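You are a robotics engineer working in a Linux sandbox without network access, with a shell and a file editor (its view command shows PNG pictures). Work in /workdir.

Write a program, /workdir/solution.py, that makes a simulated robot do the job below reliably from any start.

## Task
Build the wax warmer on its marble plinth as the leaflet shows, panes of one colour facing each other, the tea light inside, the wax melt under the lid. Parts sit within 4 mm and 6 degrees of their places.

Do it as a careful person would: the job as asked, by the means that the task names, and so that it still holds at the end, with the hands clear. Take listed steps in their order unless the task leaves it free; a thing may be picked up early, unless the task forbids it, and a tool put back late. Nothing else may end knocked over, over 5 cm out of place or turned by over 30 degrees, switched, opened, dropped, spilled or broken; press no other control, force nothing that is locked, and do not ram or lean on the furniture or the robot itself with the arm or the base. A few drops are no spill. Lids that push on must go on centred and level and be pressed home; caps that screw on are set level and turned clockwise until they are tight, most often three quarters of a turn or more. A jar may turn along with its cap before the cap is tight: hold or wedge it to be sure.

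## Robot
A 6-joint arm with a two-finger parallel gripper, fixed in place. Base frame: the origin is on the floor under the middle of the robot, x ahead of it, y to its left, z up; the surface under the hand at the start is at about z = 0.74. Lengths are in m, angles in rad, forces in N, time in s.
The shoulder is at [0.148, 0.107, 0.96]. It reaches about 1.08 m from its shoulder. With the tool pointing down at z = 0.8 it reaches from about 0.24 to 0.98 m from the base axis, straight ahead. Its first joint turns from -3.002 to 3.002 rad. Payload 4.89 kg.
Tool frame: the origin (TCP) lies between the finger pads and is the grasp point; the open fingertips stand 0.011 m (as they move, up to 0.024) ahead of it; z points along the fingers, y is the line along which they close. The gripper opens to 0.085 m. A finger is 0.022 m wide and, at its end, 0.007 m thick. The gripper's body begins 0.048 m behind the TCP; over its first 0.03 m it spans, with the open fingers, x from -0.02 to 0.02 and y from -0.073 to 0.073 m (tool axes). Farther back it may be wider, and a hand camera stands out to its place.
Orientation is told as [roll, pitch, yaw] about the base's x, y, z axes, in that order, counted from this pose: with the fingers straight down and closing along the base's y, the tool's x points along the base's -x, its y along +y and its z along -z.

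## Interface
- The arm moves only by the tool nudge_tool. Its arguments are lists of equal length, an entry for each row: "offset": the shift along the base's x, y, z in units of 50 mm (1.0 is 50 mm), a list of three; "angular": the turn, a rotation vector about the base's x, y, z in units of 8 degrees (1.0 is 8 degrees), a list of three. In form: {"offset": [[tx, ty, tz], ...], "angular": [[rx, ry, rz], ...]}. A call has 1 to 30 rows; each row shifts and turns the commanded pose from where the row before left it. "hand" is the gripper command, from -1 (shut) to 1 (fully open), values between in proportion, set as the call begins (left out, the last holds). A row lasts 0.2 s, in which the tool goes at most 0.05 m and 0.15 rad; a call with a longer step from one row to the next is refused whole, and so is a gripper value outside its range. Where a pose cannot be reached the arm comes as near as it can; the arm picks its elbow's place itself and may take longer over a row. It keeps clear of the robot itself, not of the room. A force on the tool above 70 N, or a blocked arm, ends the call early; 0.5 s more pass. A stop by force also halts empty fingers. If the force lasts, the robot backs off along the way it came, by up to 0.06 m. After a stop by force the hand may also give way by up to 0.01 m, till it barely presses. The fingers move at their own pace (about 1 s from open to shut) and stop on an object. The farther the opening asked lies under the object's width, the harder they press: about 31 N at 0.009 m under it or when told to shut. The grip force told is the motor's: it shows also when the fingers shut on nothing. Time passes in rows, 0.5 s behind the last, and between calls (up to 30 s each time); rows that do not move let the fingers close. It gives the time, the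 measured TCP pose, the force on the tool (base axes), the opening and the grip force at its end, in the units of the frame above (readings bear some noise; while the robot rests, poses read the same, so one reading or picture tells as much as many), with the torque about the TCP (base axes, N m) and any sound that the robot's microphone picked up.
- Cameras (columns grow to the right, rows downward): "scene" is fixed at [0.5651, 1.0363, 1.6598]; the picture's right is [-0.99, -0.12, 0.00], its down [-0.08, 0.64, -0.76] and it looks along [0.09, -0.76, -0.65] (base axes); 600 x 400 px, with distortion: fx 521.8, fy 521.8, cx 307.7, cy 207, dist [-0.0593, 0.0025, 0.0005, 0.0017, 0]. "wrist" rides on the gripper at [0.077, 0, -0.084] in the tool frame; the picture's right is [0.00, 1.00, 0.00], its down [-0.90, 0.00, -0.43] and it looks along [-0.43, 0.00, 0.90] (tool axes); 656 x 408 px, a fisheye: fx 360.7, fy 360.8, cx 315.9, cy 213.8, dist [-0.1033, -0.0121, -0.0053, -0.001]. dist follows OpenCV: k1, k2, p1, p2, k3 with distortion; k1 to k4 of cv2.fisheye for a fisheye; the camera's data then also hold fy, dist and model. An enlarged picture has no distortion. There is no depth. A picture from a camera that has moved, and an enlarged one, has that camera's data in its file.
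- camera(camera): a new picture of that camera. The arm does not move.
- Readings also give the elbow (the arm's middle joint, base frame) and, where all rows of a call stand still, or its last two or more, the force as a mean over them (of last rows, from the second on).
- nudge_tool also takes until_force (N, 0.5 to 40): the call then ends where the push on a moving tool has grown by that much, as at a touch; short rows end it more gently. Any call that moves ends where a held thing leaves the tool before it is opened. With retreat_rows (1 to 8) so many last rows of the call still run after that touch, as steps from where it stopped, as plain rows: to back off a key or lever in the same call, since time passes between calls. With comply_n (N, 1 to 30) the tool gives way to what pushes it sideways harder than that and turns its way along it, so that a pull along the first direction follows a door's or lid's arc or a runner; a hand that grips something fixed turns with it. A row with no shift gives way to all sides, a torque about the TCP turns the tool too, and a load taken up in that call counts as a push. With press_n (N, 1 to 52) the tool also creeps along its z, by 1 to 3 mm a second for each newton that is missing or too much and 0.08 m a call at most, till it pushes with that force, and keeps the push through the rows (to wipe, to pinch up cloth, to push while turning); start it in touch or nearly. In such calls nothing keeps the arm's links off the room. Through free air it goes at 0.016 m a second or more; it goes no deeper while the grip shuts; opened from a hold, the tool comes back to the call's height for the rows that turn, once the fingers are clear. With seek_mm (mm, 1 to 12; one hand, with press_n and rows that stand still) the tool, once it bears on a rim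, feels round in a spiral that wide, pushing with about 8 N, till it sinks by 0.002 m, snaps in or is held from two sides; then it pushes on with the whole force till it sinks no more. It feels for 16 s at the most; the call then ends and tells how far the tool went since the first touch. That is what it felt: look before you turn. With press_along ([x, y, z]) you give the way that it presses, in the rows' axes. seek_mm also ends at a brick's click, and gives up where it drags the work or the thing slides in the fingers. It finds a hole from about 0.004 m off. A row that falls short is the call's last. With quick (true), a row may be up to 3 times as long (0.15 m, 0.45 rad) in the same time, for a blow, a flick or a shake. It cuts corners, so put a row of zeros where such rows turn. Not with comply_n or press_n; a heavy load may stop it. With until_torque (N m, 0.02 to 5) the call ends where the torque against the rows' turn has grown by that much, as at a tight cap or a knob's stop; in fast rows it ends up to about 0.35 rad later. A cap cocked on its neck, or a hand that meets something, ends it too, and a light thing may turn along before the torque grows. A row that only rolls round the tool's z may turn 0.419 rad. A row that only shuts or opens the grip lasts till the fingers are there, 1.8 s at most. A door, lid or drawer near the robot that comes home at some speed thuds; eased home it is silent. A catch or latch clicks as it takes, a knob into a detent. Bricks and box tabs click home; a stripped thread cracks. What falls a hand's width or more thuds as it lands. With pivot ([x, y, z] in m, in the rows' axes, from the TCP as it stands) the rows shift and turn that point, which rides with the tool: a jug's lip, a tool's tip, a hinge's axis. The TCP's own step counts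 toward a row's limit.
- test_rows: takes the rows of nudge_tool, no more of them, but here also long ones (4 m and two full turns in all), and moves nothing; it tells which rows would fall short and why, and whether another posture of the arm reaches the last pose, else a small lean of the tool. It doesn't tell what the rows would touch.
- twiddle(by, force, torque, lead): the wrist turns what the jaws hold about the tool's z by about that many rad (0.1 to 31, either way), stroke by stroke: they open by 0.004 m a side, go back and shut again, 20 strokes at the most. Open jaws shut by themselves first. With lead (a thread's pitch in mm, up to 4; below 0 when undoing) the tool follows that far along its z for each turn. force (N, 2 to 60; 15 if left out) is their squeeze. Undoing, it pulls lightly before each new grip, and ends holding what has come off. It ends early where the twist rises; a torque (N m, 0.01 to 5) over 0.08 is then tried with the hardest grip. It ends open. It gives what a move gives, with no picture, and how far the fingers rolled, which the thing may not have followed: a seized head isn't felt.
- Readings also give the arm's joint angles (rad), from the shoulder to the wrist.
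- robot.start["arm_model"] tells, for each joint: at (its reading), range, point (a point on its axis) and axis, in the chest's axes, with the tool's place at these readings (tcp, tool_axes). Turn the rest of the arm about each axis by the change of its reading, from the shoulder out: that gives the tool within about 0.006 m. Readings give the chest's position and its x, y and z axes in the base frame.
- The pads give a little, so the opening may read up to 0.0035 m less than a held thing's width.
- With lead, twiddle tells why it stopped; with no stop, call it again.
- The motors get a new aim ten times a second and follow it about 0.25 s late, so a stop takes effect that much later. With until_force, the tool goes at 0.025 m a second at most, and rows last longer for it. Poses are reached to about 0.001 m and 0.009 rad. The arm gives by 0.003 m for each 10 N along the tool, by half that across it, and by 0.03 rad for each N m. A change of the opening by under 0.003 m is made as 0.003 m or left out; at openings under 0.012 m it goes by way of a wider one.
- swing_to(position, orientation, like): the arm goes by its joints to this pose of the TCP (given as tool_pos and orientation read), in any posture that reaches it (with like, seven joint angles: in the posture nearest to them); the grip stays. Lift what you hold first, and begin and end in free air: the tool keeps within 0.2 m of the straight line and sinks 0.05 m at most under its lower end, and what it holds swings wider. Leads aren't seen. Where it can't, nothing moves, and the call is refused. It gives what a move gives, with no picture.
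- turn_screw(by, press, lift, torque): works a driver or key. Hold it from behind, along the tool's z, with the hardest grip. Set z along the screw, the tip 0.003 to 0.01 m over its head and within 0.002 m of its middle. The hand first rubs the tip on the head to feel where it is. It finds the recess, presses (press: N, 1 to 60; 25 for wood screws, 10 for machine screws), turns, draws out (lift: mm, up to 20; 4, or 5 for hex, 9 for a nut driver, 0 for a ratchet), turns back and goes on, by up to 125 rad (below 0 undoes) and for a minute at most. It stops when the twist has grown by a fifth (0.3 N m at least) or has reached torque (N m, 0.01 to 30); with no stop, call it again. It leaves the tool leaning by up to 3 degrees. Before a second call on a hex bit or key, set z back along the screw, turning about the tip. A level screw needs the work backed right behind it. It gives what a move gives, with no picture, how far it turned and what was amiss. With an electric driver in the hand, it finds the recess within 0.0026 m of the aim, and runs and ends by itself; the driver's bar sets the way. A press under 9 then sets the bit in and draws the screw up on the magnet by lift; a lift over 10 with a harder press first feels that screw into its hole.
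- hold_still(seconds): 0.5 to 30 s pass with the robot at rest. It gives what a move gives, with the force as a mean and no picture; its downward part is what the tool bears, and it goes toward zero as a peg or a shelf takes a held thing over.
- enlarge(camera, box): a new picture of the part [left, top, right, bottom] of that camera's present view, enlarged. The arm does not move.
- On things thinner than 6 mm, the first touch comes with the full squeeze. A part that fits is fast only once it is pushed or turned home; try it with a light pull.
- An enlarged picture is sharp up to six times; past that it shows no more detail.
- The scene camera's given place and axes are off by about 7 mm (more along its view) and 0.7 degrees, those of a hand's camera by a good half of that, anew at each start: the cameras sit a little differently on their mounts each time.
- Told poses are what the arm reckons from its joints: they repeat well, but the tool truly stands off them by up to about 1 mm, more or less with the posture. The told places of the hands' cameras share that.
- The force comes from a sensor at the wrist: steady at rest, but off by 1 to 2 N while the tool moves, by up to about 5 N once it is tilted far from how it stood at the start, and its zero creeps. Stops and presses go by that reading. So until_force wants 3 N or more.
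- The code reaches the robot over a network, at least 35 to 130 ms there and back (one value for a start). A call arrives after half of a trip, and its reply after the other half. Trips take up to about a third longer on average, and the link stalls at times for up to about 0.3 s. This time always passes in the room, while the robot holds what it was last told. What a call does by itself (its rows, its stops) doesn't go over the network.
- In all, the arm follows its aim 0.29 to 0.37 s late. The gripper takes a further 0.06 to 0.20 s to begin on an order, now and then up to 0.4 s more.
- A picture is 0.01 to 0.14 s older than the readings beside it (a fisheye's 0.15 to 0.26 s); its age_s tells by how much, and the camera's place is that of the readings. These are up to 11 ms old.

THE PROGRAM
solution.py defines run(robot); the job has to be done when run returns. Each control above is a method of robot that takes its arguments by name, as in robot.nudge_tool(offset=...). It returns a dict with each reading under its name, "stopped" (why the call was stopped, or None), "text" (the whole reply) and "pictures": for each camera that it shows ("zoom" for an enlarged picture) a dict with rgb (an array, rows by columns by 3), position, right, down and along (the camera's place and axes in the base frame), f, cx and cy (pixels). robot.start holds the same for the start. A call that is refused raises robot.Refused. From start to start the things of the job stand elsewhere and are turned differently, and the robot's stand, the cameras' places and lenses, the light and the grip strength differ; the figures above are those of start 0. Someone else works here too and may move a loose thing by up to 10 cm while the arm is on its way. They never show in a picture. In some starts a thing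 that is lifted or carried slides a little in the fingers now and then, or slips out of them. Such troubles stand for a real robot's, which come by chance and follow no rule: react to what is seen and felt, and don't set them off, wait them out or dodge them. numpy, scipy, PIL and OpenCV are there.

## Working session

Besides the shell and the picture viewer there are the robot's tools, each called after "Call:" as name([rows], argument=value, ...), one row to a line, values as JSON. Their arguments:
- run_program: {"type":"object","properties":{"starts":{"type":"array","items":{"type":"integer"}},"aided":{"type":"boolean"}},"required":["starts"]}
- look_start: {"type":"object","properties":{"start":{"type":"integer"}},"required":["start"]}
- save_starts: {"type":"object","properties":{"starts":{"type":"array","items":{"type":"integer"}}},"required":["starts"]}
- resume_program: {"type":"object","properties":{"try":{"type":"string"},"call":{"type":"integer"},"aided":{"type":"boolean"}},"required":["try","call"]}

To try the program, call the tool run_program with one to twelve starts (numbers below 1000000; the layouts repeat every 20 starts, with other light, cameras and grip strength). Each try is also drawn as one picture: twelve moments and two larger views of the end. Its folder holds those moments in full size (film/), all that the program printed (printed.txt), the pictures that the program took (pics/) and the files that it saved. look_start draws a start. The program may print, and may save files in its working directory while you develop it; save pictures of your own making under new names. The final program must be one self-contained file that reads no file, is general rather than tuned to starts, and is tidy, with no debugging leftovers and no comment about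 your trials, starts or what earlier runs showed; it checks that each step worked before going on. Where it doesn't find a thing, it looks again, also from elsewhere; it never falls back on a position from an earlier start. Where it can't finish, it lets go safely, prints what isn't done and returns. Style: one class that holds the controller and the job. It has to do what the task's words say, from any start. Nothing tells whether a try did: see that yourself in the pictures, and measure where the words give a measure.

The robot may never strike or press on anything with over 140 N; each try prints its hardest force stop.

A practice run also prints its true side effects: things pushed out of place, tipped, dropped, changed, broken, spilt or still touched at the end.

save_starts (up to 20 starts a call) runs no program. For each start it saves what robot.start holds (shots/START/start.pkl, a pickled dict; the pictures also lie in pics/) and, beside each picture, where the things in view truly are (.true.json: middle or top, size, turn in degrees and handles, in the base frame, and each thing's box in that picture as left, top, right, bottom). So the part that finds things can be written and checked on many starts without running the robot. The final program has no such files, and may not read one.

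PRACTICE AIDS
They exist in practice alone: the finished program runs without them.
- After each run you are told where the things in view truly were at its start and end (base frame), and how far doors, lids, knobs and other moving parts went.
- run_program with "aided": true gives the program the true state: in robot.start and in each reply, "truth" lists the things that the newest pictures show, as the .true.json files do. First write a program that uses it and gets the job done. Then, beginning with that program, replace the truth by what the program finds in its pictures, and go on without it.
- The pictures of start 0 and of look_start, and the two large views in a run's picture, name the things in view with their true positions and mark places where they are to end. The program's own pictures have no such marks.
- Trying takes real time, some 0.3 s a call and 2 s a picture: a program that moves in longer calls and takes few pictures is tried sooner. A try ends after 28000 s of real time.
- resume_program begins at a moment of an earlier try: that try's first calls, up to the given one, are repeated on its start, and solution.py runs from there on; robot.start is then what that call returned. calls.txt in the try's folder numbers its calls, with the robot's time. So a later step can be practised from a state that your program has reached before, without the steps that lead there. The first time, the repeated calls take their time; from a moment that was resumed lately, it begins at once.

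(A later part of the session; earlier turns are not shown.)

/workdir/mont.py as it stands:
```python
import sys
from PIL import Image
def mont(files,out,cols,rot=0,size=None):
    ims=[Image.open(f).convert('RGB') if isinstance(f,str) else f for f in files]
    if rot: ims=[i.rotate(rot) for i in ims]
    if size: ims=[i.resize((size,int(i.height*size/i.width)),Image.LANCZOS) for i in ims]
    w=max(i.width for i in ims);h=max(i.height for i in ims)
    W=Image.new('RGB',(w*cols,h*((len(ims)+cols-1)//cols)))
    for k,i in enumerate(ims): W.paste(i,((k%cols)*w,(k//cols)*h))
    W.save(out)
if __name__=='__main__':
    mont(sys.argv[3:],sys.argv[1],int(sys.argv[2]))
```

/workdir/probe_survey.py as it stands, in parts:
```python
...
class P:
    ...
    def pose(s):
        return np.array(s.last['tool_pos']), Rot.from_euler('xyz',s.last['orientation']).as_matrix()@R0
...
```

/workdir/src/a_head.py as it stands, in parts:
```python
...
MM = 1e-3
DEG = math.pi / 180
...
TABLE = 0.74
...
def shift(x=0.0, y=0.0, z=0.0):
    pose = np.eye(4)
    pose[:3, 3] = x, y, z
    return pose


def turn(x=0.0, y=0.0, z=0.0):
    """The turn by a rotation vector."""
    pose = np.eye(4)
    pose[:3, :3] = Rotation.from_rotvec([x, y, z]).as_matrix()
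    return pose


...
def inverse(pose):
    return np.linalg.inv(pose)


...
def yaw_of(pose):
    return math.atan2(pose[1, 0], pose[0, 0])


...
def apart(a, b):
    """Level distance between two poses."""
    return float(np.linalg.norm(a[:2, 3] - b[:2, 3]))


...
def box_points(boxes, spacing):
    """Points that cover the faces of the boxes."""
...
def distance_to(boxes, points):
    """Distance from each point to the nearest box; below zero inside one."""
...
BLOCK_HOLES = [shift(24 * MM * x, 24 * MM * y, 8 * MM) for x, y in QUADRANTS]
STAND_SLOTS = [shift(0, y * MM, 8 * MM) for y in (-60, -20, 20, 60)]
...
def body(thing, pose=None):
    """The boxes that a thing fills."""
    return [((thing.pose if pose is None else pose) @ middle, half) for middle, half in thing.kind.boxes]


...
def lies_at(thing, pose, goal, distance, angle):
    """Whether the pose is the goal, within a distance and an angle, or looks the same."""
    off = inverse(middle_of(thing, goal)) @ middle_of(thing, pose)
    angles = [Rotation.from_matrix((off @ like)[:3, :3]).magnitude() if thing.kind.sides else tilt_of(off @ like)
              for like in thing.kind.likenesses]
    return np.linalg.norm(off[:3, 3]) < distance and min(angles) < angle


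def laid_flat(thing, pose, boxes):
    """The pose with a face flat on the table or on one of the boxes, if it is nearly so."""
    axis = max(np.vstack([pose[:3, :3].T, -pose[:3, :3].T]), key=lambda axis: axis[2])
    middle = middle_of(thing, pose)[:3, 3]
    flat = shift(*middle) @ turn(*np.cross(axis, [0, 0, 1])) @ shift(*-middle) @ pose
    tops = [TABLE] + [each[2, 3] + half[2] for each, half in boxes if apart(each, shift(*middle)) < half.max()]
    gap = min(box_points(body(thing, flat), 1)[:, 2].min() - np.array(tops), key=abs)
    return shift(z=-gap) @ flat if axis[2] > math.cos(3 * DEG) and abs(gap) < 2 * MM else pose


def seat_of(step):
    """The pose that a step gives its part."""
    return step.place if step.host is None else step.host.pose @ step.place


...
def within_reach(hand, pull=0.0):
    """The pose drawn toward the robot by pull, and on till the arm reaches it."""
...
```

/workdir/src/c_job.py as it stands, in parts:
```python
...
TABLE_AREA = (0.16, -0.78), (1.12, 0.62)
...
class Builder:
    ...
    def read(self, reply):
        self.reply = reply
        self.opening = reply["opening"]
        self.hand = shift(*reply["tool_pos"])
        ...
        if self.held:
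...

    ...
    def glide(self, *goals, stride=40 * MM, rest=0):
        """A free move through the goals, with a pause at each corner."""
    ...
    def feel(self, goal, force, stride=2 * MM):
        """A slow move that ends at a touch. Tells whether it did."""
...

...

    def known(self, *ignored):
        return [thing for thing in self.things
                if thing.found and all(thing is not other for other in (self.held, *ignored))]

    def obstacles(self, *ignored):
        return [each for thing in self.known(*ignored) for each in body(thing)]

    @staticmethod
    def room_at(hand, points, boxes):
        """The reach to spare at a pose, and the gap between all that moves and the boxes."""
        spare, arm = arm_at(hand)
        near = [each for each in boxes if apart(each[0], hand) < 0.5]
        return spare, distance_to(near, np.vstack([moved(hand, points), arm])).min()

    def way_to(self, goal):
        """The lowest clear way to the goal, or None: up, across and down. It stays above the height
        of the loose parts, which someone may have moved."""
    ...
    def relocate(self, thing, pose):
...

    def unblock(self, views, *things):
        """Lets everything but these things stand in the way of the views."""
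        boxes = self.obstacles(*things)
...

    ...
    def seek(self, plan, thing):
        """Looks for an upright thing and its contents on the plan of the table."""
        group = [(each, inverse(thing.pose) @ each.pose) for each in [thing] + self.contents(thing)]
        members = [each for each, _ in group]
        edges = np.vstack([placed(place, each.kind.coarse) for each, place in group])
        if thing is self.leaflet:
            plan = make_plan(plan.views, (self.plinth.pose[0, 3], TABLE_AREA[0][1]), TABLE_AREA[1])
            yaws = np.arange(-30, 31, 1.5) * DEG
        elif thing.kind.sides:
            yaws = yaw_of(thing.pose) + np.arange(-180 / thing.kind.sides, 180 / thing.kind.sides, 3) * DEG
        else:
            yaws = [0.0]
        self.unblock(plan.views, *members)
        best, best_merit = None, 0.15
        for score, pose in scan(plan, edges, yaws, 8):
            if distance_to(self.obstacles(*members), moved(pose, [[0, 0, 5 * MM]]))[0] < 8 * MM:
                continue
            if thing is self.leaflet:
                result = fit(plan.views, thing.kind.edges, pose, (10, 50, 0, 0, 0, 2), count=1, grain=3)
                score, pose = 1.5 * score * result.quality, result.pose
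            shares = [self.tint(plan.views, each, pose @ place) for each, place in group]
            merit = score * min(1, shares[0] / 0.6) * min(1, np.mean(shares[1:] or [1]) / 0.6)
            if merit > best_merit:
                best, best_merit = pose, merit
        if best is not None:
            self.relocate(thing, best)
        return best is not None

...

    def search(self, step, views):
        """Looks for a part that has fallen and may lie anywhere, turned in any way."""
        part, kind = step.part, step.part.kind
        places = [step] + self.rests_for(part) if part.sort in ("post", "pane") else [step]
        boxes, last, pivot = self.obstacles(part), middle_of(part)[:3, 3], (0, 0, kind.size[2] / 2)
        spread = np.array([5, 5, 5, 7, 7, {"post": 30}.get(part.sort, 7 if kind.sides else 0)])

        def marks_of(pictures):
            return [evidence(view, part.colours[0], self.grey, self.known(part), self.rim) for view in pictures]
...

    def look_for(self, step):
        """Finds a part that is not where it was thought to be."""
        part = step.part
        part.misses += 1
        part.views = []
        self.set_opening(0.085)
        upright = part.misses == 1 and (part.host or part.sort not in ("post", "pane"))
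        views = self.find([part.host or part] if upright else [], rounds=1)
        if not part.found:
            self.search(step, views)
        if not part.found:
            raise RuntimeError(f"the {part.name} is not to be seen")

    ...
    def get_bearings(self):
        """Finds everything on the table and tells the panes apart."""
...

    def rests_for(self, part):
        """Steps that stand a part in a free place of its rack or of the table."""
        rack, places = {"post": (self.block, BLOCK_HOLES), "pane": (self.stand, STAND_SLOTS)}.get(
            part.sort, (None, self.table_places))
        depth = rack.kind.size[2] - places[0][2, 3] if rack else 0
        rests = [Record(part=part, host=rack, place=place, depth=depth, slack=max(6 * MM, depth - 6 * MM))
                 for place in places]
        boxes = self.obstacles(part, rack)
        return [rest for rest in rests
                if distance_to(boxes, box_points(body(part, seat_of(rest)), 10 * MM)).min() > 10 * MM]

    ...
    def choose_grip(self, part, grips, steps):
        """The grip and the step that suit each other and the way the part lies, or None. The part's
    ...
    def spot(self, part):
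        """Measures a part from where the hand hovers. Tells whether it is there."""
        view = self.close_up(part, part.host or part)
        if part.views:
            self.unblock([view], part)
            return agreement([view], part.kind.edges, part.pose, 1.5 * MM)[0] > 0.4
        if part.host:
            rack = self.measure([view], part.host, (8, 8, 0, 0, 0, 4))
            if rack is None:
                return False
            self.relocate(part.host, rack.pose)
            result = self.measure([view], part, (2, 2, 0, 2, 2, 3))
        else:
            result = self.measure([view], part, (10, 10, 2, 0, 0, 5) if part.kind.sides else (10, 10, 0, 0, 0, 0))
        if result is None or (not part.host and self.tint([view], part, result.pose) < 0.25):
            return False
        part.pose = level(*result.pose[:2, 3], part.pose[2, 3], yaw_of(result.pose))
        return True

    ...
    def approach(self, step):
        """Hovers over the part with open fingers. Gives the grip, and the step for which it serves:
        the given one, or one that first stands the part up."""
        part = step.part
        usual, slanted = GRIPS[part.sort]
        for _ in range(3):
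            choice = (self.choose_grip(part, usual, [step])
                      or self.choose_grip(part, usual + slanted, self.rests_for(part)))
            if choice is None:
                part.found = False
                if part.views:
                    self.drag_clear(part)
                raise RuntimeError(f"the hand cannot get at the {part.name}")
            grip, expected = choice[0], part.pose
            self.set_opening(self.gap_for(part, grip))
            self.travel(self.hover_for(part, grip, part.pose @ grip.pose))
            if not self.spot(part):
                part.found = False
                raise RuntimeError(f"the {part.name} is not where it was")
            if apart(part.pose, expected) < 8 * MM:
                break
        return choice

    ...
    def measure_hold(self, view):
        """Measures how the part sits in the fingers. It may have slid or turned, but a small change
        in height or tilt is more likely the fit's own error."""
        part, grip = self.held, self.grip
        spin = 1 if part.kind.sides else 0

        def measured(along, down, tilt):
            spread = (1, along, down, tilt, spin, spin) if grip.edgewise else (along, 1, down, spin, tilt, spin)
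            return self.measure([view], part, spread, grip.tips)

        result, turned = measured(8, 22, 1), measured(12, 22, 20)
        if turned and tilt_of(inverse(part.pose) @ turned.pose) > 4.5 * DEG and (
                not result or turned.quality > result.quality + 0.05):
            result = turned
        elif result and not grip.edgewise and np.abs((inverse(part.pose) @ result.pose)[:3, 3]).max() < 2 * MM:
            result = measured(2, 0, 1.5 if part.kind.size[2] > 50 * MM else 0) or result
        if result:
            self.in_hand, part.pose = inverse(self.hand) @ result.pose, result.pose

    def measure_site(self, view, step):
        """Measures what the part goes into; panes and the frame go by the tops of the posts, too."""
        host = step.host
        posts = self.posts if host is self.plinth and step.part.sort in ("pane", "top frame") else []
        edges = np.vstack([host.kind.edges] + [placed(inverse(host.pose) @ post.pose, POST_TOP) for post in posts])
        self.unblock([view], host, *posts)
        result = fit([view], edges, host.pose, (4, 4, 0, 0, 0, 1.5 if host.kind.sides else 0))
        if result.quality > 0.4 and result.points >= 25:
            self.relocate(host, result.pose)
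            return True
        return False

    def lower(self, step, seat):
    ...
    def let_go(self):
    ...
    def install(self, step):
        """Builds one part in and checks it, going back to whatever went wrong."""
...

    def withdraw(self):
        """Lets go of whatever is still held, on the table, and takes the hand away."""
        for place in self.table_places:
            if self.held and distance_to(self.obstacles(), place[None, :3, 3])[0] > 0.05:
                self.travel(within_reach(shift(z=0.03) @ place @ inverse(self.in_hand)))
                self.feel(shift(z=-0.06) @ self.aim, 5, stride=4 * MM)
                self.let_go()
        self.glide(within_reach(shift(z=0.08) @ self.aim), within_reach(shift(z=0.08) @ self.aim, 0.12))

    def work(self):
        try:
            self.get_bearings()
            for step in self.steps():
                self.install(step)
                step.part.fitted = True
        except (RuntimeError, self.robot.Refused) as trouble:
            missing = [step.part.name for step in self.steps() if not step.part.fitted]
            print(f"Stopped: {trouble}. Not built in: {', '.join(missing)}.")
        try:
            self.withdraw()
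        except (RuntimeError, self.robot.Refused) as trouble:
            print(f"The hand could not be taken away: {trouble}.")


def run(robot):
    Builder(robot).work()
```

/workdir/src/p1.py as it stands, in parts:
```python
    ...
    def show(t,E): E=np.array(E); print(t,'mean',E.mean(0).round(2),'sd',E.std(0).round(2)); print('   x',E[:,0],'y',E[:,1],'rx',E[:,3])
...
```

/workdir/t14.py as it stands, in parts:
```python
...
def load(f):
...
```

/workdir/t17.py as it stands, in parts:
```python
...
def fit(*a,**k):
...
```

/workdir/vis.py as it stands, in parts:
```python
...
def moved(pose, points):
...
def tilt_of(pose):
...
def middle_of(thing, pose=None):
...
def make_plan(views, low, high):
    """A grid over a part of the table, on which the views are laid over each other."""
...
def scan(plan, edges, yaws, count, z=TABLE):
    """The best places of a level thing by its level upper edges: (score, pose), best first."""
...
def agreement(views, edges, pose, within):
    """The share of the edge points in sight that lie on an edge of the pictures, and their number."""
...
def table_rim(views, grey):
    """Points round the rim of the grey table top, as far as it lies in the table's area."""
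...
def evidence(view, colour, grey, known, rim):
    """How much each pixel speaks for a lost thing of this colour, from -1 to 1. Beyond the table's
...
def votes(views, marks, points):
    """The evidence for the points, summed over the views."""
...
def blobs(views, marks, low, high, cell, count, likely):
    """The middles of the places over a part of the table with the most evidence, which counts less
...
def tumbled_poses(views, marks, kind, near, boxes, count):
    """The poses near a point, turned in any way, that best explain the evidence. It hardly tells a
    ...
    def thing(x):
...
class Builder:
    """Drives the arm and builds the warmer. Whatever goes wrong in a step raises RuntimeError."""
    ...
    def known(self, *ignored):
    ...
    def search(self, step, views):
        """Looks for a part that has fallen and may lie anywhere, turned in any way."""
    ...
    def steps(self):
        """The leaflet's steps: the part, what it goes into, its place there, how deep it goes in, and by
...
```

```bash
cd /workdir && cat src/z_dev.py src/p3.py src/p4.py build.sh probe.sh summ.sh t17.py t18.py t23.py
```

```text
# ======== development only
import pickle, time, traceback
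from PIL import Image
LOG = []; SHOTS = []; B = [None]
def six(p): return np.r_[p[:3,3]*1000,np.degrees(Rotation.from_matrix(p[:3,:3]).as_rotvec())].round(1).tolist()
def note(*a): LOG.append('%6.1f '%B[0].reply['time']+' '.join(str(x) for x in a))
def overlay(view,edges,pose,col=(0,255,255)):
    im=view.rgb.copy(); rows=showing(view,edges,pose)
    if len(rows):
        for u,v in project(view,moved(pose,rows[:,:3])): cv2.circle(im,(int(round(u*8)),int(round(v*8))),7,col,-1,cv2.LINE_AA,3)
    return im
_fit=fit
def fit(views,edges,start,spread,*a,**k):
    r=_fit(views,edges,start,spread,*a,**k)
    n=len(SHOTS); SHOTS.append(dict(views=[dict({k:x for k,x in vars(v).items() if k not in('fields','image','smooth_rgb','rgb')},key=int(v.rgb.sum())) for v in views[:6]],
        edges=edges.astype(np.float32),start=start,spread=spread,a=a,k=k,pose=r.pose,q=r.quality,n=r.points,where=[f.name for f in traceback.extract_stack()[-7:-1] if f.name not in('g','<lambda>','<listcomp>')]))
    note('  fit#%d'%n,len(edges),np.array(spread).tolist(),'d',six(inverse(start)@r.pose),'q %.2f n %d'%(r.quality,r.points))
    Image.fromarray(overlay(views[0],edges,r.pose)).save('fit%03d.jpg'%n,quality=88)
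    return r
def _wrap(name,after=None):
    f=getattr(Builder,name)
    def g(self,*a,**k):
        lab=[getattr(x,'name',None) or getattr(getattr(x,'part',None),'name',None) for x in a]
        if not after: note(name,*[l for l in lab if l])
        t=time.process_time()
        try: r=f(self,*a,**k)
        except RuntimeError as e:
            note(name,'RAISES',e); raise
        if after: note(' ',name,*[l for l in lab if l],after(self,a,r),'cpu %.1f'%(time.process_time()-t))
        return r
    setattr(Builder,name,g)
for _n in ('install','approach','take','put','find','survey','search','look_for','set_down','withdraw','drag_clear'): _wrap(_n)
_wrap('seek',lambda s,a,r:(a[1].found,six(a[1].pose)))
_wrap('calibrate_camera',lambda s,a,r:(r,six(s.correction),six(s.plinth.pose)))
_wrap('settle',lambda s,a,r:six(inverse(a[0]@shift(*(a[1] if len(a)>1 else (0,0,0))))@s.hand@shift(*(a[1] if len(a)>1 else (0,0,0)))))
_wrap('feel',lambda s,a,r:(r,'left',six(inverse(a[0])@s.hand)[:3],'F',s.reply['wrist_force'],s.reply['moment']))
_wrap('travel',lambda s,a,r:six(s.hand))
_wrap('set_opening',lambda s,a,r:(round(a[0],4),s.opening,s.reply['grip_force']))
_wrap('is_seated',lambda s,a,r:r)
_wrap('spot',lambda s,a,r:(r,six(a[0].pose)))
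_wrap('measure_hold',lambda s,a,r:(r,six(s.in_hand)))
_read=Builder.read
def read(self,reply):
    _read(self,reply); B[0]=self
    if reply['stopped'] and 'force' not in reply['stopped']: note(reply['text'].replace('\n',' | ')[-300:])
    if reply['stopped'] and 'force' not in reply['stopped']: note('STOP',reply['stopped'],six(self.hand))
    if 'hud' in reply['text'] or 'ound' in reply['text']: note('SOUND',[l for l in reply['text'].split('\n') if 'hud' in l or 'ound' in l])
Builder.read=read
_run=run
def run(robot):
    try: _run(robot)
    except Exception:
        LOG.append(traceback.format_exc()); print(traceback.format_exc()[-600:])
    pickle.dump(SHOTS,open('fits.pkl','wb'))
    open('log.txt','w').write('\n'.join(LOG)+'\n')

_wrap('lower',lambda s,a,r:r)
_wrap('choose_grip',lambda s,a,r:r and (round(r[0].width,3),six(r[0].pose),r[1].host and r[1].host.name))
_wrap('look_for',lambda s,a,r:(six(middle_of(a[0].part)),'tilt %.0f'%np.degrees(tilt_of(a[0].part.pose)),a[0].part.host and a[0].part.host.name))

# ---- probe: practise the recovery by letting go of parts in mid-carry
DROP_P=0.45
RNG=[None]; TODO=set(); TRUTH=[]
_work0=Builder.work
def _work(self):
    RNG[0]=np.random.default_rng(int(abs(self.robot.start['pictures']['wrist']['rgb'].astype(int).sum()))%100000)
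    for t in self.loose+self.posts+self.panes:
        if RNG[0].random()<DROP_P: TODO.add(id(t))
    _work0(self)
Builder.work=_work
_travel0=Builder.travel
def _travel(self,goal):
    if not self.held or id(self.held) not in TODO: return _travel0(self,goal)
    part=self.held; TODO.discard(id(part))
    got=[]; n0=len(LOG)
    self.send=lambda steps,rest=0,**o: got.extend(steps)
    try: _travel0(self,goal)
    finally: del self.send
    del LOG[n0:]
    n=int(RNG[0].integers(0,max(1,len(got)-3)))
    if n: self.send(got[:n])
    self.send(got[n:n+2],hand=float(2*(self.grip.width+8*MM)/0.085-1))
    note('DROP',part.name,n,len(got),six(self.hand))
    self.send([],rest=4,hand=float(max(-1,2*(self.grip.width-12*MM)/0.085-1)))
    raise RuntimeError('drop did not happen')
Builder.travel=_travel
_search0=Builder.search; _around0=Builder.look_around; CLOSE=[]
def _around(self,point,size):
    v=_around0(self,point,size); CLOSE.append((point,v)); note('  around',(point*1000).round(),len(v)); return v
Builder.look_around=_around
def slim(v): return Record(**{k:x for k,x in vars(v).items() if k not in('fields','image','smooth_rgb')})
NS=[0]
def _search(self,step,views):
    del CLOSE[:]; part=step.part; was=part.pose.copy()
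    key=part.name.split()[-1]
    truth=self.robot.camera(camera='scene').get('truth',[])
    try: _search0(self,step,views)
    finally:
        truth=truth+self.robot.camera(camera='wrist').get('truth',[])
        c={tuple(t['centre']):(t['tilt'],t['yaw']) for t in truth if part.name in t['name'] or (key in('post','lid') and t['name'].endswith(key))}
        note('TRUTH',part.name,c)
        pickle.dump(dict(name=part.name,k=[i for i,s in enumerate(self.steps()) if s.part is part][0],was=was,truth=c,views=[slim(v) for v in views],close=[(p,[slim(v) for v in vs]) for p,vs in CLOSE],grey=self.grey,
            things=[(t.name,t.pose.copy(),t.found and t is not part,t.colours) for t in self.things],result=part.pose if part.found else None),open('search%02d.pkl'%NS[0],'wb')); NS[0]+=1
Builder.search=_search

# ---- probe: only some sorts are dropped; the run goes on after a failure
SORTS=('pane',); ONLY=('post','pane')
def _work(self):
    RNG[0]=np.random.default_rng(int(abs(self.robot.start['pictures']['wrist']['rgb'].astype(int).sum()))%100000)
    for t in self.loose+self.posts+self.panes:
        if t.sort in SORTS: TODO.add(id(t))
    self.get_bearings()
    for step in self.steps():
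        if step.part.sort not in ONLY: continue
        try:
            self.install(step); step.part.fitted=True
            if step.part.sort in SORTS: print('OK',step.part.name)
        except RuntimeError as e:
            print('FAILED',e)
            if self.held: break
    self.withdraw()
Builder.work=_work
#!/bin/bash
cd /workdir; cat src/a_head.py src/b_vision.py src/c_job.py > vis.py
if [ "$1" = final ]; then cp vis.py solution.py; else cat vis.py src/z_dev.py $1 > solution.py; fi
python -c "import solution"
#!/bin/bash
# usage: probe.sh "('post',)" "('post',)"
cd /workdir; cat src/p3.py src/p4.py | sed "s/^SORTS=.*/SORTS=$1; ONLY=$2/" > src/p.py; ./build.sh src/p.py; sed -i 's/        for _ in range(10):$/        for _ in range(6):/' solution.py
#!/bin/bash
for r in runs/$1*; do echo "== $r"; grep -E "DROP|TRUTH|  look_for|drag_clear|RAISES" $r/log.txt | grep -vE "has left|(put|approach|install|set_down|travel|lower) RAISES (the .* not where|the arm)" | sed 's/cpu.*//' | cut -c1-${2:-150} | awk '{s=$0; sub(/^ *[0-9.]+ +/,"",s); if($2=="TRUTH"){n++; next}; if($2=="DROP")delete c; if(c[s]++<1)print (n-1)": "s}'; done
from t14 import *
import glob,time
class Fake(Builder):
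    def __init__(s,d):
        s.things=d['things']; s.held=None; s.grey=d['grey']; s.d=d; s.n=0
        s.plinth,s.leaflet,s.block,s.stand=s.things[:4]; s.loose=s.things[4:10]; s.posts=s.things[10:14]; s.panes=sorted(s.things[14:],key=lambda t:t.name[0]!='o')
        s.table_places=[]
    def look_around(s,point,size):
        p,v=min(s.d['close'],key=lambda c:np.linalg.norm(c[0]-point),default=(None,None))
        if p is None or np.linalg.norm(p[:2]-point[:2])>0.05: print('   no views at',point.round(3)); return []
        return v
import vis
_fit=vis.fit
def fit(*a,**k):
    r=_fit(*a,**k); print('     q %.2f n %d tilt %.0f'%(r.quality,r.points,np.degrees(tilt_of(r.pose))),r.pose[:3,3].round(3)); return r
if '-v' in sys.argv: vis.fit=fit
for f in [a for a in sys.argv[1:] if a[0]!='-']:
    d=load(f); b=Fake(d); part=[t for t in b.things if t.name==d['name'] and not t.found][0]; part.pose=d['was']
    step=b.steps()[d['k']]; step.part=part
    t=time.time(); b.search(step,d['views'])
    print(f,d['name'],d['truth'],'->',part.found,middle_of(part)[:3,3].round(3),'tilt %.0f'%np.degrees(tilt_of(part.pose)),'%.0f s'%(time.time()-t))
from t14 import *
from mont import mont
ims=[]
for f in sys.argv[1:]:
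    d=load(f); known=[t for t in d['things'] if t.found]
    part=[t for t in d['things'] if t.name==d['name'] and not t.found][0]
    rim=table_rim(d['views'],d['grey'])
    print(f,d['name'],d['truth'],[p.round(3) for p,v in d['close']],None if d['result'] is None else (middle_of(part,d['result'])[:3,3].round(3),np.degrees(tilt_of(d['result']))))
    vs=d['close'][0][1]
    row=[]
    for v in vs[:4]:
        im=v.rgb.copy()
        if d['result'] is not None:
            v.blockers=[]
            for u,w in project(v,moved(d['result'],showing(v,part.kind.edges,d['result'])[:,:3])): cv2.circle(im,(int(u),int(w)),1,(0,255,255),-1)
        m=evidence(v,part.colours[0],d['grey'],known,rim)
        row.append((Image.fromarray(im),Image.fromarray(((m+1)*127).astype(np.uint8))))
    while len(row)<4: row.append((Image.new('RGB',(10,10)),)*2)
    ims+=[r[0] for r in row]+[r[1] for r in row[:2]]
mont(ims,'m.png',6,size=320)
from t14 import *
import glob,time,vis
class Fake(Builder):
    def __init__(s,d):
        s.things=d['things']; s.held=None; s.grey=d['grey']; s.d=d; s.n=0
        s.plinth,s.leaflet,s.block,s.stand=s.things[:4]; s.loose=s.things[4:10]; s.posts=s.things[10:14]; s.panes=sorted(s.things[14:],key=lambda t:t.name[0]!='o')
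        s.table_places=[t.pose for t in s.loose]; s.rim=table_rim(d['views'],s.grey); s.aim=np.eye(4)
    def look_around(s,point,size):
        p,v=min(s.d['close'],key=lambda c:np.linalg.norm(c[0]-point),default=(None,None))
        if p is None or np.linalg.norm(p[:2]-point[:2])>0.05: return []
        return v
    def set_opening(s,o): pass
    def travel(s,g): s.aim=g; print('   drag hand',six(g),end=' ')
    def feel(s,*a,**k): return True
    def send(s,steps,*a,**k): print('by',((steps[-1]-s.aim)[:3,3]*1000).round())
    def glide(s,*a): pass
def six(p): return np.r_[p[:3,3]*1000,np.degrees(Rotation.from_matrix(p[:3,:3]).as_rotvec())].round(0).tolist()
for f in sys.argv[1:]:
    d=load(f); b=Fake(d); part=[t for t in b.things if t.name==d['name'] and not t.found][0]; part.pose=d['was']
    step=b.steps()[d['k']]; step.part=part
    try: part.pose,part.found=pickle.load(open(f+'.res','rb'))
    except Exception:
        b.search(step,d['views']); pickle.dump((part.pose,part.found),open(f+'.res','wb'))
    m=middle_of(part)[:3,3]; t=min(d['truth'],key=lambda c:np.linalg.norm(m-c))
    print(f[5:],d['name'],t,d['truth'][t],'->',part.found,m.round(3),'tilt %.0f'%np.degrees(tilt_of(part.pose)),end=' ')
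    if part.found:
        u,sl=GRIPS[part.sort]; c=b.choose_grip(part,u,[step]) or b.choose_grip(part,u+sl,b.rests_for(part))
        print('grip',c and (c[0].width,'lean %.0f'%np.degrees(tilt_of(c[0].pose)),(c[0].tips*1000).round().tolist(),'hand tilt %.0f'%np.degrees(tilt_of(part.pose@c[0].pose))))
        if not c: b.drag_clear(part)
    else: print()
```

```bash
cd /workdir && ./build.sh && cat t14.py && ls runs | tail -30 && python t17.py -v runs/020_start25/search02.pkl
```

```text
import sys,pickle,numpy as np,cv2
from vis import *
from PIL import Image
def fat(v):
    p=dict(rgb=v.rgb,right=[1,0,0],down=[0,1,0],along=[0,0,1],position=[0,0,0],f=1,cx=0,cy=0)
    w=make_view(p,np.eye(4)); 
    for k,x in vars(v).items(): setattr(w,k,x)
    return w
def load(f):
    d=pickle.load(open(f,'rb'))
    d['views']=[fat(v) for v in d['views']]; d['close']=[(p,[fat(v) for v in vs]) for p,vs in d['close']]
    ts=[]
    for name,pose,found,col in d['things']:
        t=new_thing('pane' if name.endswith('pane') else name); t.name=name;t.pose=pose;t.found=found;t.colours=col; ts.append(t)
    d['things']=ts
    return d
if __name__=='__main__':
    d=load(sys.argv[1]); known=[t for t in d['things'] if t.found]
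    col=[t for t in d['things'] if t.name==d['name']][0].colours[0]
    print(d['name'],d['truth'],[(t.name,t.pose[:3,3].round(3).tolist()) for t in known if t.host is None][:10])
    marks=[evidence(v,col,d['grey'],known) for v in d['views']]
    print(blobs(d['views'],marks,*TABLE_AREA,7*MM,3))
    ims=[np.hstack([v.rgb,np.dstack([((m[1:-1,1:-1]+1)*127).astype(np.uint8)]*3)]) for v,m in zip(d['views'],marks)]
    im=np.vstack([np.hstack(ims[i:i+2]) for i in (0,2,4)])
    Image.fromarray(im).resize((1800,int(1800*im.shape[0]/im.shape[1]))).save('m.png')
016_start35
017_start52
017_start53
017_start54
017_start55
017_start56
017_start57
017_start58
017_start59
017_start60
017_start61
017_start62
017_start63
018_start20
018_start21
018_start22
018_start23
018_start24
018_start25
018_start26
018_start27
019_start20
020_start20
020_start21
020_start25
020_start29
020_start30
020_start33
020_start35
020_start36Traceback (most recent call last):
  File "/workdir/t17.py", line 20, in <module>
    t=time.time(); b.search(step,d['views'])
                   ~~~~~~~~^^^^^^^^^^^^^^^^^
  File "/workdir/vis.py", line 1132, in search
    for point in blobs(views, marks_of(views), *TABLE_AREA, 7 * MM, 2, last) + [last]:
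                              ~~~~~~~~^^^^^^^
  File "/workdir/vis.py", line 1127, in marks_of
    return [evidence(view, part.colours[0], self.grey, self.known(part), self.rim) for view in pictures]
                                                                         ^^^^^^^^
AttributeError: 'Fake' object has no attribute 'rim'
```

```bash
cd /workdir && sed -i 's/        s.table_places=\[\]/        s.table_places=[]; s.rim=table_rim(d["views"],s.grey)/' t17.py && python t17.py -v runs/020_start25/search02.pkl && python t24.py runs/020_start25/search02.pkl; cat t24.py
```

```text
     q 0.62 n 1378 tilt 90 [ 0.655 -0.323  0.748]
     q 0.60 n 1324 tilt 90 [ 0.533 -0.299  0.749]
     q 0.52 n 1289 tilt 90 [ 0.533 -0.298  0.748]
     q 0.62 n 1378 tilt 90 [ 0.655 -0.323  0.748]
     q 0.58 n 1283 tilt 90 [ 0.533 -0.299  0.749]
     q 0.56 n 1283 tilt 90 [ 0.533 -0.298  0.748]
     q 0.53 n 1289 tilt 90 [ 0.533 -0.298  0.748]
     q 0.60 n 1324 tilt 90 [ 0.533 -0.299  0.749]
     q 0.42 n 1364 tilt 90 [ 0.533 -0.298  0.748]
     q 0.61 n 1324 tilt 90 [ 0.533 -0.299  0.749]
     q 0.62 n 1378 tilt 90 [ 0.655 -0.323  0.748]
     q 0.62 n 1378 tilt 90 [ 0.655 -0.323  0.748]
     q 0.62 n 1378 tilt 90 [ 0.655 -0.323  0.748]
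     q 0.62 n 1378 tilt 90 [ 0.655 -0.323  0.748]
     q 0.62 n 1378 tilt 90 [ 0.655 -0.323  0.748]
     q 0.62 n 1378 tilt 90 [ 0.655 -0.323  0.748]
     q 0.08 n 1201 tilt 6 [0.624 0.008 0.742]
     q 0.16 n 652 tilt 126 [ 0.567 -0.057  0.81 ]
     q 0.12 n 548 tilt 139 [ 0.583 -0.057  0.828]
     q 0.07 n 1020 tilt 47 [ 0.651 -0.075  0.738]
     q 0.10 n 1006 tilt 54 [ 0.659 -0.069  0.748]
     q 0.13 n 993 tilt 58 [ 0.669 -0.063  0.752]
     q 0.10 n 1091 tilt 53 [ 0.657 -0.075  0.746]
     q 0.13 n 995 tilt 56 [ 0.662 -0.068  0.749]
     q 0.20 n 763 tilt 123 [ 0.57  -0.057  0.803]
     q 0.19 n 664 tilt 125 [ 0.571 -0.058  0.807]
     q 0.11 n 1010 tilt 56 [ 0.668 -0.074  0.736]
     q 0.21 n 628 tilt 126 [ 0.57  -0.058  0.808]
     q 0.20 n 616 tilt 126 [ 0.571 -0.058  0.807]
     q 0.19 n 608 tilt 126 [ 0.571 -0.059  0.807]
     q 0.20 n 764 tilt 123 [ 0.57  -0.056  0.806]
     q 0.19 n 628 tilt 125 [ 0.569 -0.059  0.806]
     q 0.20 n 612 tilt 125 [ 0.57  -0.059  0.804]
runs/020_start25/search02.pkl post {(0.577, -0.009, 0.81): (0, -77.0), (0.588, -0.056, 0.81): (0, -77.0), (0.593, -0.31, 0.749): (90, 79.0), (0.635, -0.046, 0.81): (0, -77.0)} -> False [ 0.455 -0.431  1.018] tilt 30 27 s
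runs/020_start25/search02.pkl {(0.577, -0.009, 0.81): (0, -77.0), (0.588, -0.056, 0.81): (0, -77.0), (0.593, -0.31, 0.749): (90, 79.0), (0.635, -0.046, 0.81): (0, -77.0)} [ 0.614 -0.315  0.753]
   [ 0.594 -0.311  0.751] [ 0.13  0.61 -0.78] [-0.98  0.18 -0.02] -> [ 0.593 -0.313  0.748] 0.33 1384
   [ 0.598 -0.311  0.75 ] [ 0.19  0.92 -0.33] [ 0.98 -0.19  0.04] -> [ 0.594 -0.312  0.749] 0.45 1356
   [ 0.598 -0.312  0.749] [-0.18 -0.8  -0.57] [ 0.98 -0.19 -0.03] -> [ 0.594 -0.311  0.751] 0.36 1352
   [ 0.598 -0.311  0.75 ] [-0.14 -0.69  0.71] [-0.98  0.18 -0.01] -> [ 0.593 -0.313  0.749] 0.32 1384
   [ 0.594 -0.312  0.75 ] [-0.09 -0.43  0.9 ] [ 0.98 -0.18  0.01] -> [ 0.595 -0.309  0.749] 0.31 1356
   [ 0.595 -0.312  0.753] [0.12 0.76 0.64] [ 0.98 -0.18  0.03] -> [ 0.594 -0.311  0.751] 0.33 1352
   [ 0.599 -0.312  0.75 ] [ 0.08  0.52 -0.85] [ 0.98 -0.2  -0.04] -> [ 0.594 -0.311  0.75 ] 0.33 1352
   [ 0.594 -0.312  0.75 ] [-0.18 -0.98  0.03] [ 0.98 -0.18  0.01] -> [ 0.594 -0.311  0.748] 0.60 1324
from t14 import *
import vis
from mont import mont
ims=[]
for f in sys.argv[1:]:
    d=load(f); known=[t for t in d['things'] if t.found]; part=[t for t in d['things'] if t.name==d['name'] and not t.found][0]
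    rim=table_rim(d['views'],d['grey']); point,close=d['close'][0]; boxes=[b for t in known for b in body(t)]
    marks=[evidence(v,part.colours[0],d['grey'],known,rim) for v in close]
    near=blobs(close,marks,point[:2]-0.09,point[:2]+0.09,4*MM,1,point)[0]
    ps=tumbled_poses(close,marks,part.kind,near,boxes,10)
    print(f,d['truth'],near.round(3))
    for v in close: v.blockers=v.fingers+boxes
    for p in ps[:8]:
        r=fit(close,part.kind.edges,p,(5,5,5,7,7,7),(0,0,0.044),1)
        print('  ',middle_of(part,p)[:3,3].round(3),p[:3,1].round(2),p[:3,2].round(2),'->',middle_of(part,r.pose)[:3,3].round(3),'%.2f %d'%(r.quality,r.points))
    for v,m in zip(close,marks):
        im=(v.rgb*0.6+((m[1:-1,1:-1,None]+1)*50)).astype(np.uint8)
        for p,c in zip(ps[::2],[(0,255,255),(255,0,255),(255,255,0)]):
            for u,w in project(v,moved(p,part.kind.edges[:,:3])): cv2.circle(im,(int(u),int(w)),1,c,-1)
        ims.append(Image.fromarray(im))
    while len(ims)%4: ims.append(Image.new('RGB',(9,9)))
mont(ims,'m.png',4,size=380)
```

```bash
cd /workdir && cat > t25.py <<'EOF'
from t14 import *
import glob,time,vis
class Fake(Builder):
    def __init__(s,d):
        s.things=d['things']; s.held=None; s.grey=d['grey']; s.d=d; s.n=0
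        s.plinth,s.leaflet,s.block,s.stand=s.things[:4]; s.loose=s.things[4:10]; s.posts=s.things[10:14]; s.panes=sorted(s.things[14:],key=lambda t:t.name[0]!='o')
        s.table_places=[]; s.rim=table_rim(d["views"],s.grey)
    def look_around(s,point,size):
        p,v=min(s.d['close'],key=lambda c:np.linalg.norm(c[0]-point),default=(None,None))
        if p is None or np.linalg.norm(p[:2]-point[:2])>0.05: print('   no views at',point.round(3)); return []
        return v
    def tint(s,views,thing,pose):
        t=Builder.tint(s,views,thing,pose)
        marks=[evidence(v,thing.colours[0],s.grey,s.known(thing),s.rim) for v in views]
        mid=np.array([0,0,thing.kind.size[2]/2]); pts=moved(pose,mid+0.7*(thing.kind.edges[:,:3]-mid))
        print('   tint %.2f votes %.2f'%(t,votes(views,marks,pts).mean()/len(views)),middle_of(thing,pose)[:3,3].round(3)); return t
for f in [a for a in sys.argv[1:] if a[0]!='-']:
    d=load(f); b=Fake(d); part=[t for t in b.things if t.name==d['name'] and not t.found][0]; part.pose=d['was']
    step=b.steps()[d['k']]; step.part=part
    t=time.time(); b.search(step,d['views'])
    print(f,d['name'],d['truth'],'->',part.found,middle_of(part)[:3,3].round(3),'tilt %.0f'%np.degrees(tilt_of(part.pose)),'%.0f s'%(time.time()-t))
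EOF
(python t25.py runs/020_start25/search02.pkl runs/020_start20/search00.pkl runs/020_start36/search02.pkl > a.txt &  python t25.py runs/020_start25/search08.pkl runs/020_start33/search06.pkl runs/016_start25/search01.pkl > b.txt; wait); cat a.txt b.txt
```

```text
   tint 0.05 votes 0.67 [ 0.594 -0.311  0.748]
   tint 0.05 votes 0.67 [ 0.594 -0.311  0.748]
runs/020_start25/search02.pkl post {(0.577, -0.009, 0.81): (0, -77.0), (0.588, -0.056, 0.81): (0, -77.0), (0.593, -0.31, 0.749): (90, 79.0), (0.635, -0.046, 0.81): (0, -77.0)} -> False [ 0.455 -0.431  1.018] tilt 30 28 s
runs/020_start20/search00.pkl post {(0.8, 0.057, 0.81): (0, -96.0), (0.794, 0.009, 0.81): (0, -96.0), (0.817, 0.047, 0.832): (0, -98.0), (0.842, 0.004, 0.81): (0, -96.0), (0.821, 0.03, 0.755): (0, -96.0)} -> False [0.772 0.043 0.957] tilt 0 42 s
runs/020_start36/search02.pkl post {(0.597, -0.094, 0.832): (14, -60.0), (0.582, -0.111, 0.81): (7, -64.0), (0.807, -0.085, 0.81): (0, -51.0), (0.865, -0.157, 0.81): (0, -51.0), (0.599, -0.076, 0.755): (0, -64.0)} -> False [ 0.627 -0.092  0.957] tilt 0 43 s
runs/020_start25/search08.pkl post {(0.675, -0.094, 0.802): (0, -86.0), (0.654, -0.097, 0.802): (0, -76.0), (0.779, -0.093, 0.81): (0, 93.0), (0.877, -0.18, 0.81): (0, 3.0), (0.602, -0.03, 0.755): (0, -80.0)} -> False [ 0.676 -0.095  0.802] tilt 0 42 s
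runs/020_start33/search06.pkl post {(0.699, -0.061, 0.81): (180, 0.0), (0.43, 0.237, 0.749): (90, -66.0), (0.79, -0.059, 0.81): (0, -89.0), (0.792, -0.152, 0.81): (0, -89.0)} -> False [0.725 0.202 1.02 ] tilt 34 29 s
   no views at [ 0.631 -0.064  0.754]
   no views at [ 0.773 -0.123  0.882]
runs/016_start25/search01.pkl post {(0.577, -0.009, 0.81): (0, -77.0), (0.588, -0.056, 0.81): (0, -77.0), (0.871, -0.087, 0.81): (0, -87.0), (0.706, -0.084, 0.802): (0, -87.0), (0.606, -0.027, 0.755): (0, -77.0)} -> False [ 0.773 -0.123  0.882] tilt 0 14 s
```

```bash
cd /workdir && cp -r src old/src_020 && python - <<'EOF'
import re
p='src/c_job.py'; s=open(p).read()
def rep(a,b):
    global s
    assert s.count(a)==1,(s.count(a),a)
    s=s.replace(a,b)

a=s.index('    def search(self, step, views):'); b=s.index('    def look_for(self, step):')
s=s[:a]+'''    def signs_of(self, part, views):
        return [evidence(view, part.colours[0], self.grey, self.known(part), self.rim) for view in views]

    def examine(self, part, point, seats):
        """Looks round a point for a part that may stand in one of the seats, stand on something or lie
        in any way. Gives its pose and the views, or None."""
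        kind, boxes = part.kind, self.obstacles(part)
        views = self.look_around(point, kind.size.max() + 30 * MM)
        if len(views) < 2:
            return None
        self.unblock(views, part)
        marks, area = self.signs_of(part, views), (point[:2] - 0.09, point[:2] + 0.09)
        starts = [seat for seat in seats if apart(seat, shift(*point)) < 0.08]
        for z in floors_at(point, boxes):
            starts += [pose for _, pose in scan(make_plan(views, *area), kind.coarse, yaws_of(kind), 2, z)]
        for near in blobs(views, marks, *area, 4 * MM, 1, point):
            starts += tumbled_poses(views, marks, kind, near, boxes, 10)
        pivot = np.array([0, 0, kind.size[2] / 2])
        core = pivot + 0.7 * (kind.edges[:, :3] - pivot)
        spread = np.array([5, 5, 5, 7, 7, {"post": 30}.get(part.sort, 7 if kind.sides else 0)])

        def merit(result):
            taken = np.mean(distance_to(boxes, moved(result.pose, core)) < 0) > 0.4
            return -math.inf if taken else (result.quality - 0.35) * result.points

        fits = [fit(views, kind.edges, start, spread, pivot, 1, kind.grain) for start in starts]
        for result in sorted(fits, key=merit, reverse=True)[:2]:
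            for leeway in ([*kind.size / 3 / MM, *spread[3:] / 5], spread, spread / 2):
                result = max(result, fit(views, kind.edges, result.pose, leeway, pivot, 3, kind.grain), key=merit)
            coloured = votes(views, marks, moved(result.pose, core)).mean() > 0
            if merit(result) > 0 and result.quality > 0.5 and result.points >= 60 and (
                    coloured or self.tint(views, part, result.pose) > 0.25):
                return laid_flat(part, result.pose, boxes), views
        return None

    def search(self, step, views):
        """Looks for a part that has fallen; the more often it was missed, the more places are tried."""
        part, slots = step.part, self.slots_for(step.part)
        last = middle_of(part)[:3, 3]
        for point in blobs(views, self.signs_of(part, views), *TABLE_AREA, 7 * MM, 1 + part.misses, last) + [last]:
            sighting = self.examine(part, point, [seat_of(place) for place in [step] + slots])
            if sighting:
                part.pose, part.views = sighting
                part.found, part.host = True, None
                if lies_at(part, part.pose, seat_of(step), 5 * MM, 7 * DEG):
                    part.host, part.pose, part.views = step.host, seat_of(step), []
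                elif any(lies_at(part, part.pose, seat_of(slot), 12 * MM, 12 * DEG) for slot in slots):
                    part.host = slots[0].host
                return

'''+s[b:]

rep('''        elif thing.kind.sides:
            yaws = yaw_of(thing.pose) + np.arange(-180 / thing.kind.sides, 180 / thing.kind.sides, 3) * DEG
        else:
            yaws = [0.0]
''','''        else:
            yaws = yaw_of(thing.pose) + yaws_of(thing.kind)
''')

a=s.index('    def rests_for(self, part):'); b=s.index('    @staticmethod\n    def gap_for')
s=s[:a]+'''    def free_places(self, part, rack, places, room):
        """Steps that stand a part in those places of a rack, or of the table, that leave it room."""
        depth = rack.kind.size[2] - places[0][2, 3] if rack else 0
        steps = [Record(part=part, host=rack, place=place, depth=depth, slack=max(6 * MM, depth - 6 * MM))
                 for place in places]
        boxes = self.obstacles(part, rack)
        return [step for step in steps
                if distance_to(boxes, box_points(body(part, seat_of(step)), 10 * MM)).min() > room]

    def slots_for(self, part):
        racks = {"post": (self.block, BLOCK_HOLES), "pane": (self.stand, STAND_SLOTS)}
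        return self.free_places(part, *racks[part.sort], 10 * MM) if part.sort in racks else []

    def rests_for(self, part):
        """Steps that stand a part up: a pane in its stand, anything else where a loose part was."""
        if part.sort == "pane":
            return self.slots_for(part)
        places = [place @ turn(z=yaw) for place in self.table_places for yaw in yaws_of(part.kind, 30)]
        return self.free_places(part, None, places, 10 * MM)

'''+s[b:]

rep('''            return agreement([view], part.kind.edges, part.pose, 1.5 * MM)[0] > 0.4
''','''            share, points = agreement([view], part.kind.edges, part.pose, 1.5 * MM)
            return share > 0.3 or points < 25
''')

rep('''            choice = (self.choose_grip(part, usual, [step])
                      or self.choose_grip(part, usual + slanted, self.rests_for(part)))
''','''            upright = abs(part.pose[2, 2]) > math.cos(20 * DEG)
            choice = (upright and self.choose_grip(part, usual, [step])
                      or self.choose_grip(part, usual + slanted, self.rests_for(part)))
''')

rep('''            result = measured(2, 0, 1.5 if part.kind.size[2] > 50 * MM else 0) or result
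''','''            unmoved = measured(2, 0, 1.5 if part.kind.size[2] > 50 * MM else 0)
            result = unmoved if unmoved and unmoved.quality > result.quality - 0.15 else result
''')

rep('''        """Measures what the part goes into; panes and the frame go by the tops of the posts, too."""
''','''        """Measures what the part goes into; panes and the frame go by the tops of the posts, too. Tells
        whether it is there, as far as the view can show."""
''')
rep('''        if result.quality > 0.4 and result.points >= 25:
            self.relocate(host, result.pose)
            return True
        return False
''','''        if result.quality > 0.4 and result.points >= 25:
            self.relocate(host, result.pose)
        return result.quality > 0.4 or result.points < 25
''')

a=s.index('    def withdraw(self):'); b=s.index('\n\ndef run(robot)')
s=s[:a]+'''    def withdraw(self):
        """Lowers whatever is still held till it touches, over a free place if there is a way to one,
        lets go and takes the hand away."""
        if self.held:
            free = self.free_places(self.held, None, self.table_places, 30 * MM)
            ways = (self.way_to(within_reach(shift(z=0.03) @ rest.place @ inverse(self.in_hand))) for rest in free)
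            self.glide(*next(filter(None, ways), []))
            self.feel(shift(z=TABLE - self.aim[2, 3]) @ self.aim, 5, stride=4 * MM)
            self.let_go()
        self.glide(within_reach(shift(z=0.08) @ self.aim), within_reach(shift(z=0.08) @ self.aim, 0.12))

    def work(self):
        try:
            self.get_bearings()
            for step in self.steps():
                self.install(step)
                step.part.fitted = True
        except (RuntimeError, self.robot.Refused) as trouble:
            missing = [step.part.name for step in self.steps() if not step.part.fitted]
            print(f"Stopped: {trouble}. Not built in: {', '.join(missing)}.")
        for _ in range(3):
            try:
                return self.withdraw()
            except (RuntimeError, self.robot.Refused) as trouble:
                print(f"While taking the hand away: {trouble}.")
'''+s[b:]
open(p,'w').write(s)

p='src/a_head.py'; s=open(p).read()
rep('''def laid_flat(thing, pose, boxes):''','''def yaws_of(kind, spacing=3):
    """The yaws, so many degrees apart, at which an upright thing looks different."""
    return np.arange(-180 / kind.sides, 180 / kind.sides, spacing) * DEG if kind.sides else np.zeros(1)


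def floors_at(point, boxes):
    """The heights of the table and of the tops of the boxes near a point."""
    return np.array([TABLE] + [pose[2, 3] + half[2] for pose, half in boxes
                               if apart(pose, shift(*point)) < half[:2].max()])


def laid_flat(thing, pose, boxes):''')
rep('''    tops = [TABLE] + [each[2, 3] + half[2] for each, half in boxes if apart(each, shift(*middle)) < half.max()]
    gap = min(box_points(body(thing, flat), 1)[:, 2].min() - np.array(tops), key=abs)
''','''    gap = min(box_points(body(thing, flat), 1)[:, 2].min() - floors_at(middle, boxes), key=abs)
''')
open(p,'w').write(s)
EOF
./build.sh; (python t17.py runs/020_start25/search02.pkl runs/020_start20/search00.pkl runs/020_start36/search02.pkl > a.txt 2>&1 &  python t17.py runs/020_start25/search08.pkl runs/020_start33/search06.pkl runs/016_start25/search01.pkl > b.txt 2>&1; wait); cat a.txt b.txt
```

```text
runs/020_start25/search02.pkl post {(0.577, -0.009, 0.81): (0, -77.0), (0.588, -0.056, 0.81): (0, -77.0), (0.593, -0.31, 0.749): (90, 79.0), (0.635, -0.046, 0.81): (0, -77.0)} -> True [ 0.594 -0.311  0.749] tilt 90 15 s
runs/020_start20/search00.pkl post {(0.8, 0.057, 0.81): (0, -96.0), (0.794, 0.009, 0.81): (0, -96.0), (0.817, 0.047, 0.832): (0, -98.0), (0.842, 0.004, 0.81): (0, -96.0), (0.821, 0.03, 0.755): (0, -96.0)} -> False [0.772 0.043 0.957] tilt 0 33 s
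runs/020_start36/search02.pkl post {(0.597, -0.094, 0.832): (14, -60.0), (0.582, -0.111, 0.81): (7, -64.0), (0.807, -0.085, 0.81): (0, -51.0), (0.865, -0.157, 0.81): (0, -51.0), (0.599, -0.076, 0.755): (0, -64.0)} -> False [ 0.627 -0.092  0.957] tilt 0 36 s
runs/020_start25/search08.pkl post {(0.675, -0.094, 0.802): (0, -86.0), (0.654, -0.097, 0.802): (0, -76.0), (0.779, -0.093, 0.81): (0, 93.0), (0.877, -0.18, 0.81): (0, 3.0), (0.602, -0.03, 0.755): (0, -80.0)} -> False [ 0.676 -0.095  0.802] tilt 0 33 s
runs/020_start33/search06.pkl post {(0.699, -0.061, 0.81): (180, 0.0), (0.43, 0.237, 0.749): (90, -66.0), (0.79, -0.059, 0.81): (0, -89.0), (0.792, -0.152, 0.81): (0, -89.0)} -> False [0.725 0.202 1.02 ] tilt 34 26 s
   no views at [ 0.773 -0.123  0.882]
runs/016_start25/search01.pkl post {(0.577, -0.009, 0.81): (0, -77.0), (0.588, -0.056, 0.81): (0, -77.0), (0.871, -0.087, 0.81): (0, -87.0), (0.706, -0.084, 0.802): (0, -87.0), (0.606, -0.027, 0.755): (0, -77.0)} -> False [ 0.773 -0.123  0.882] tilt 0 16 s
```

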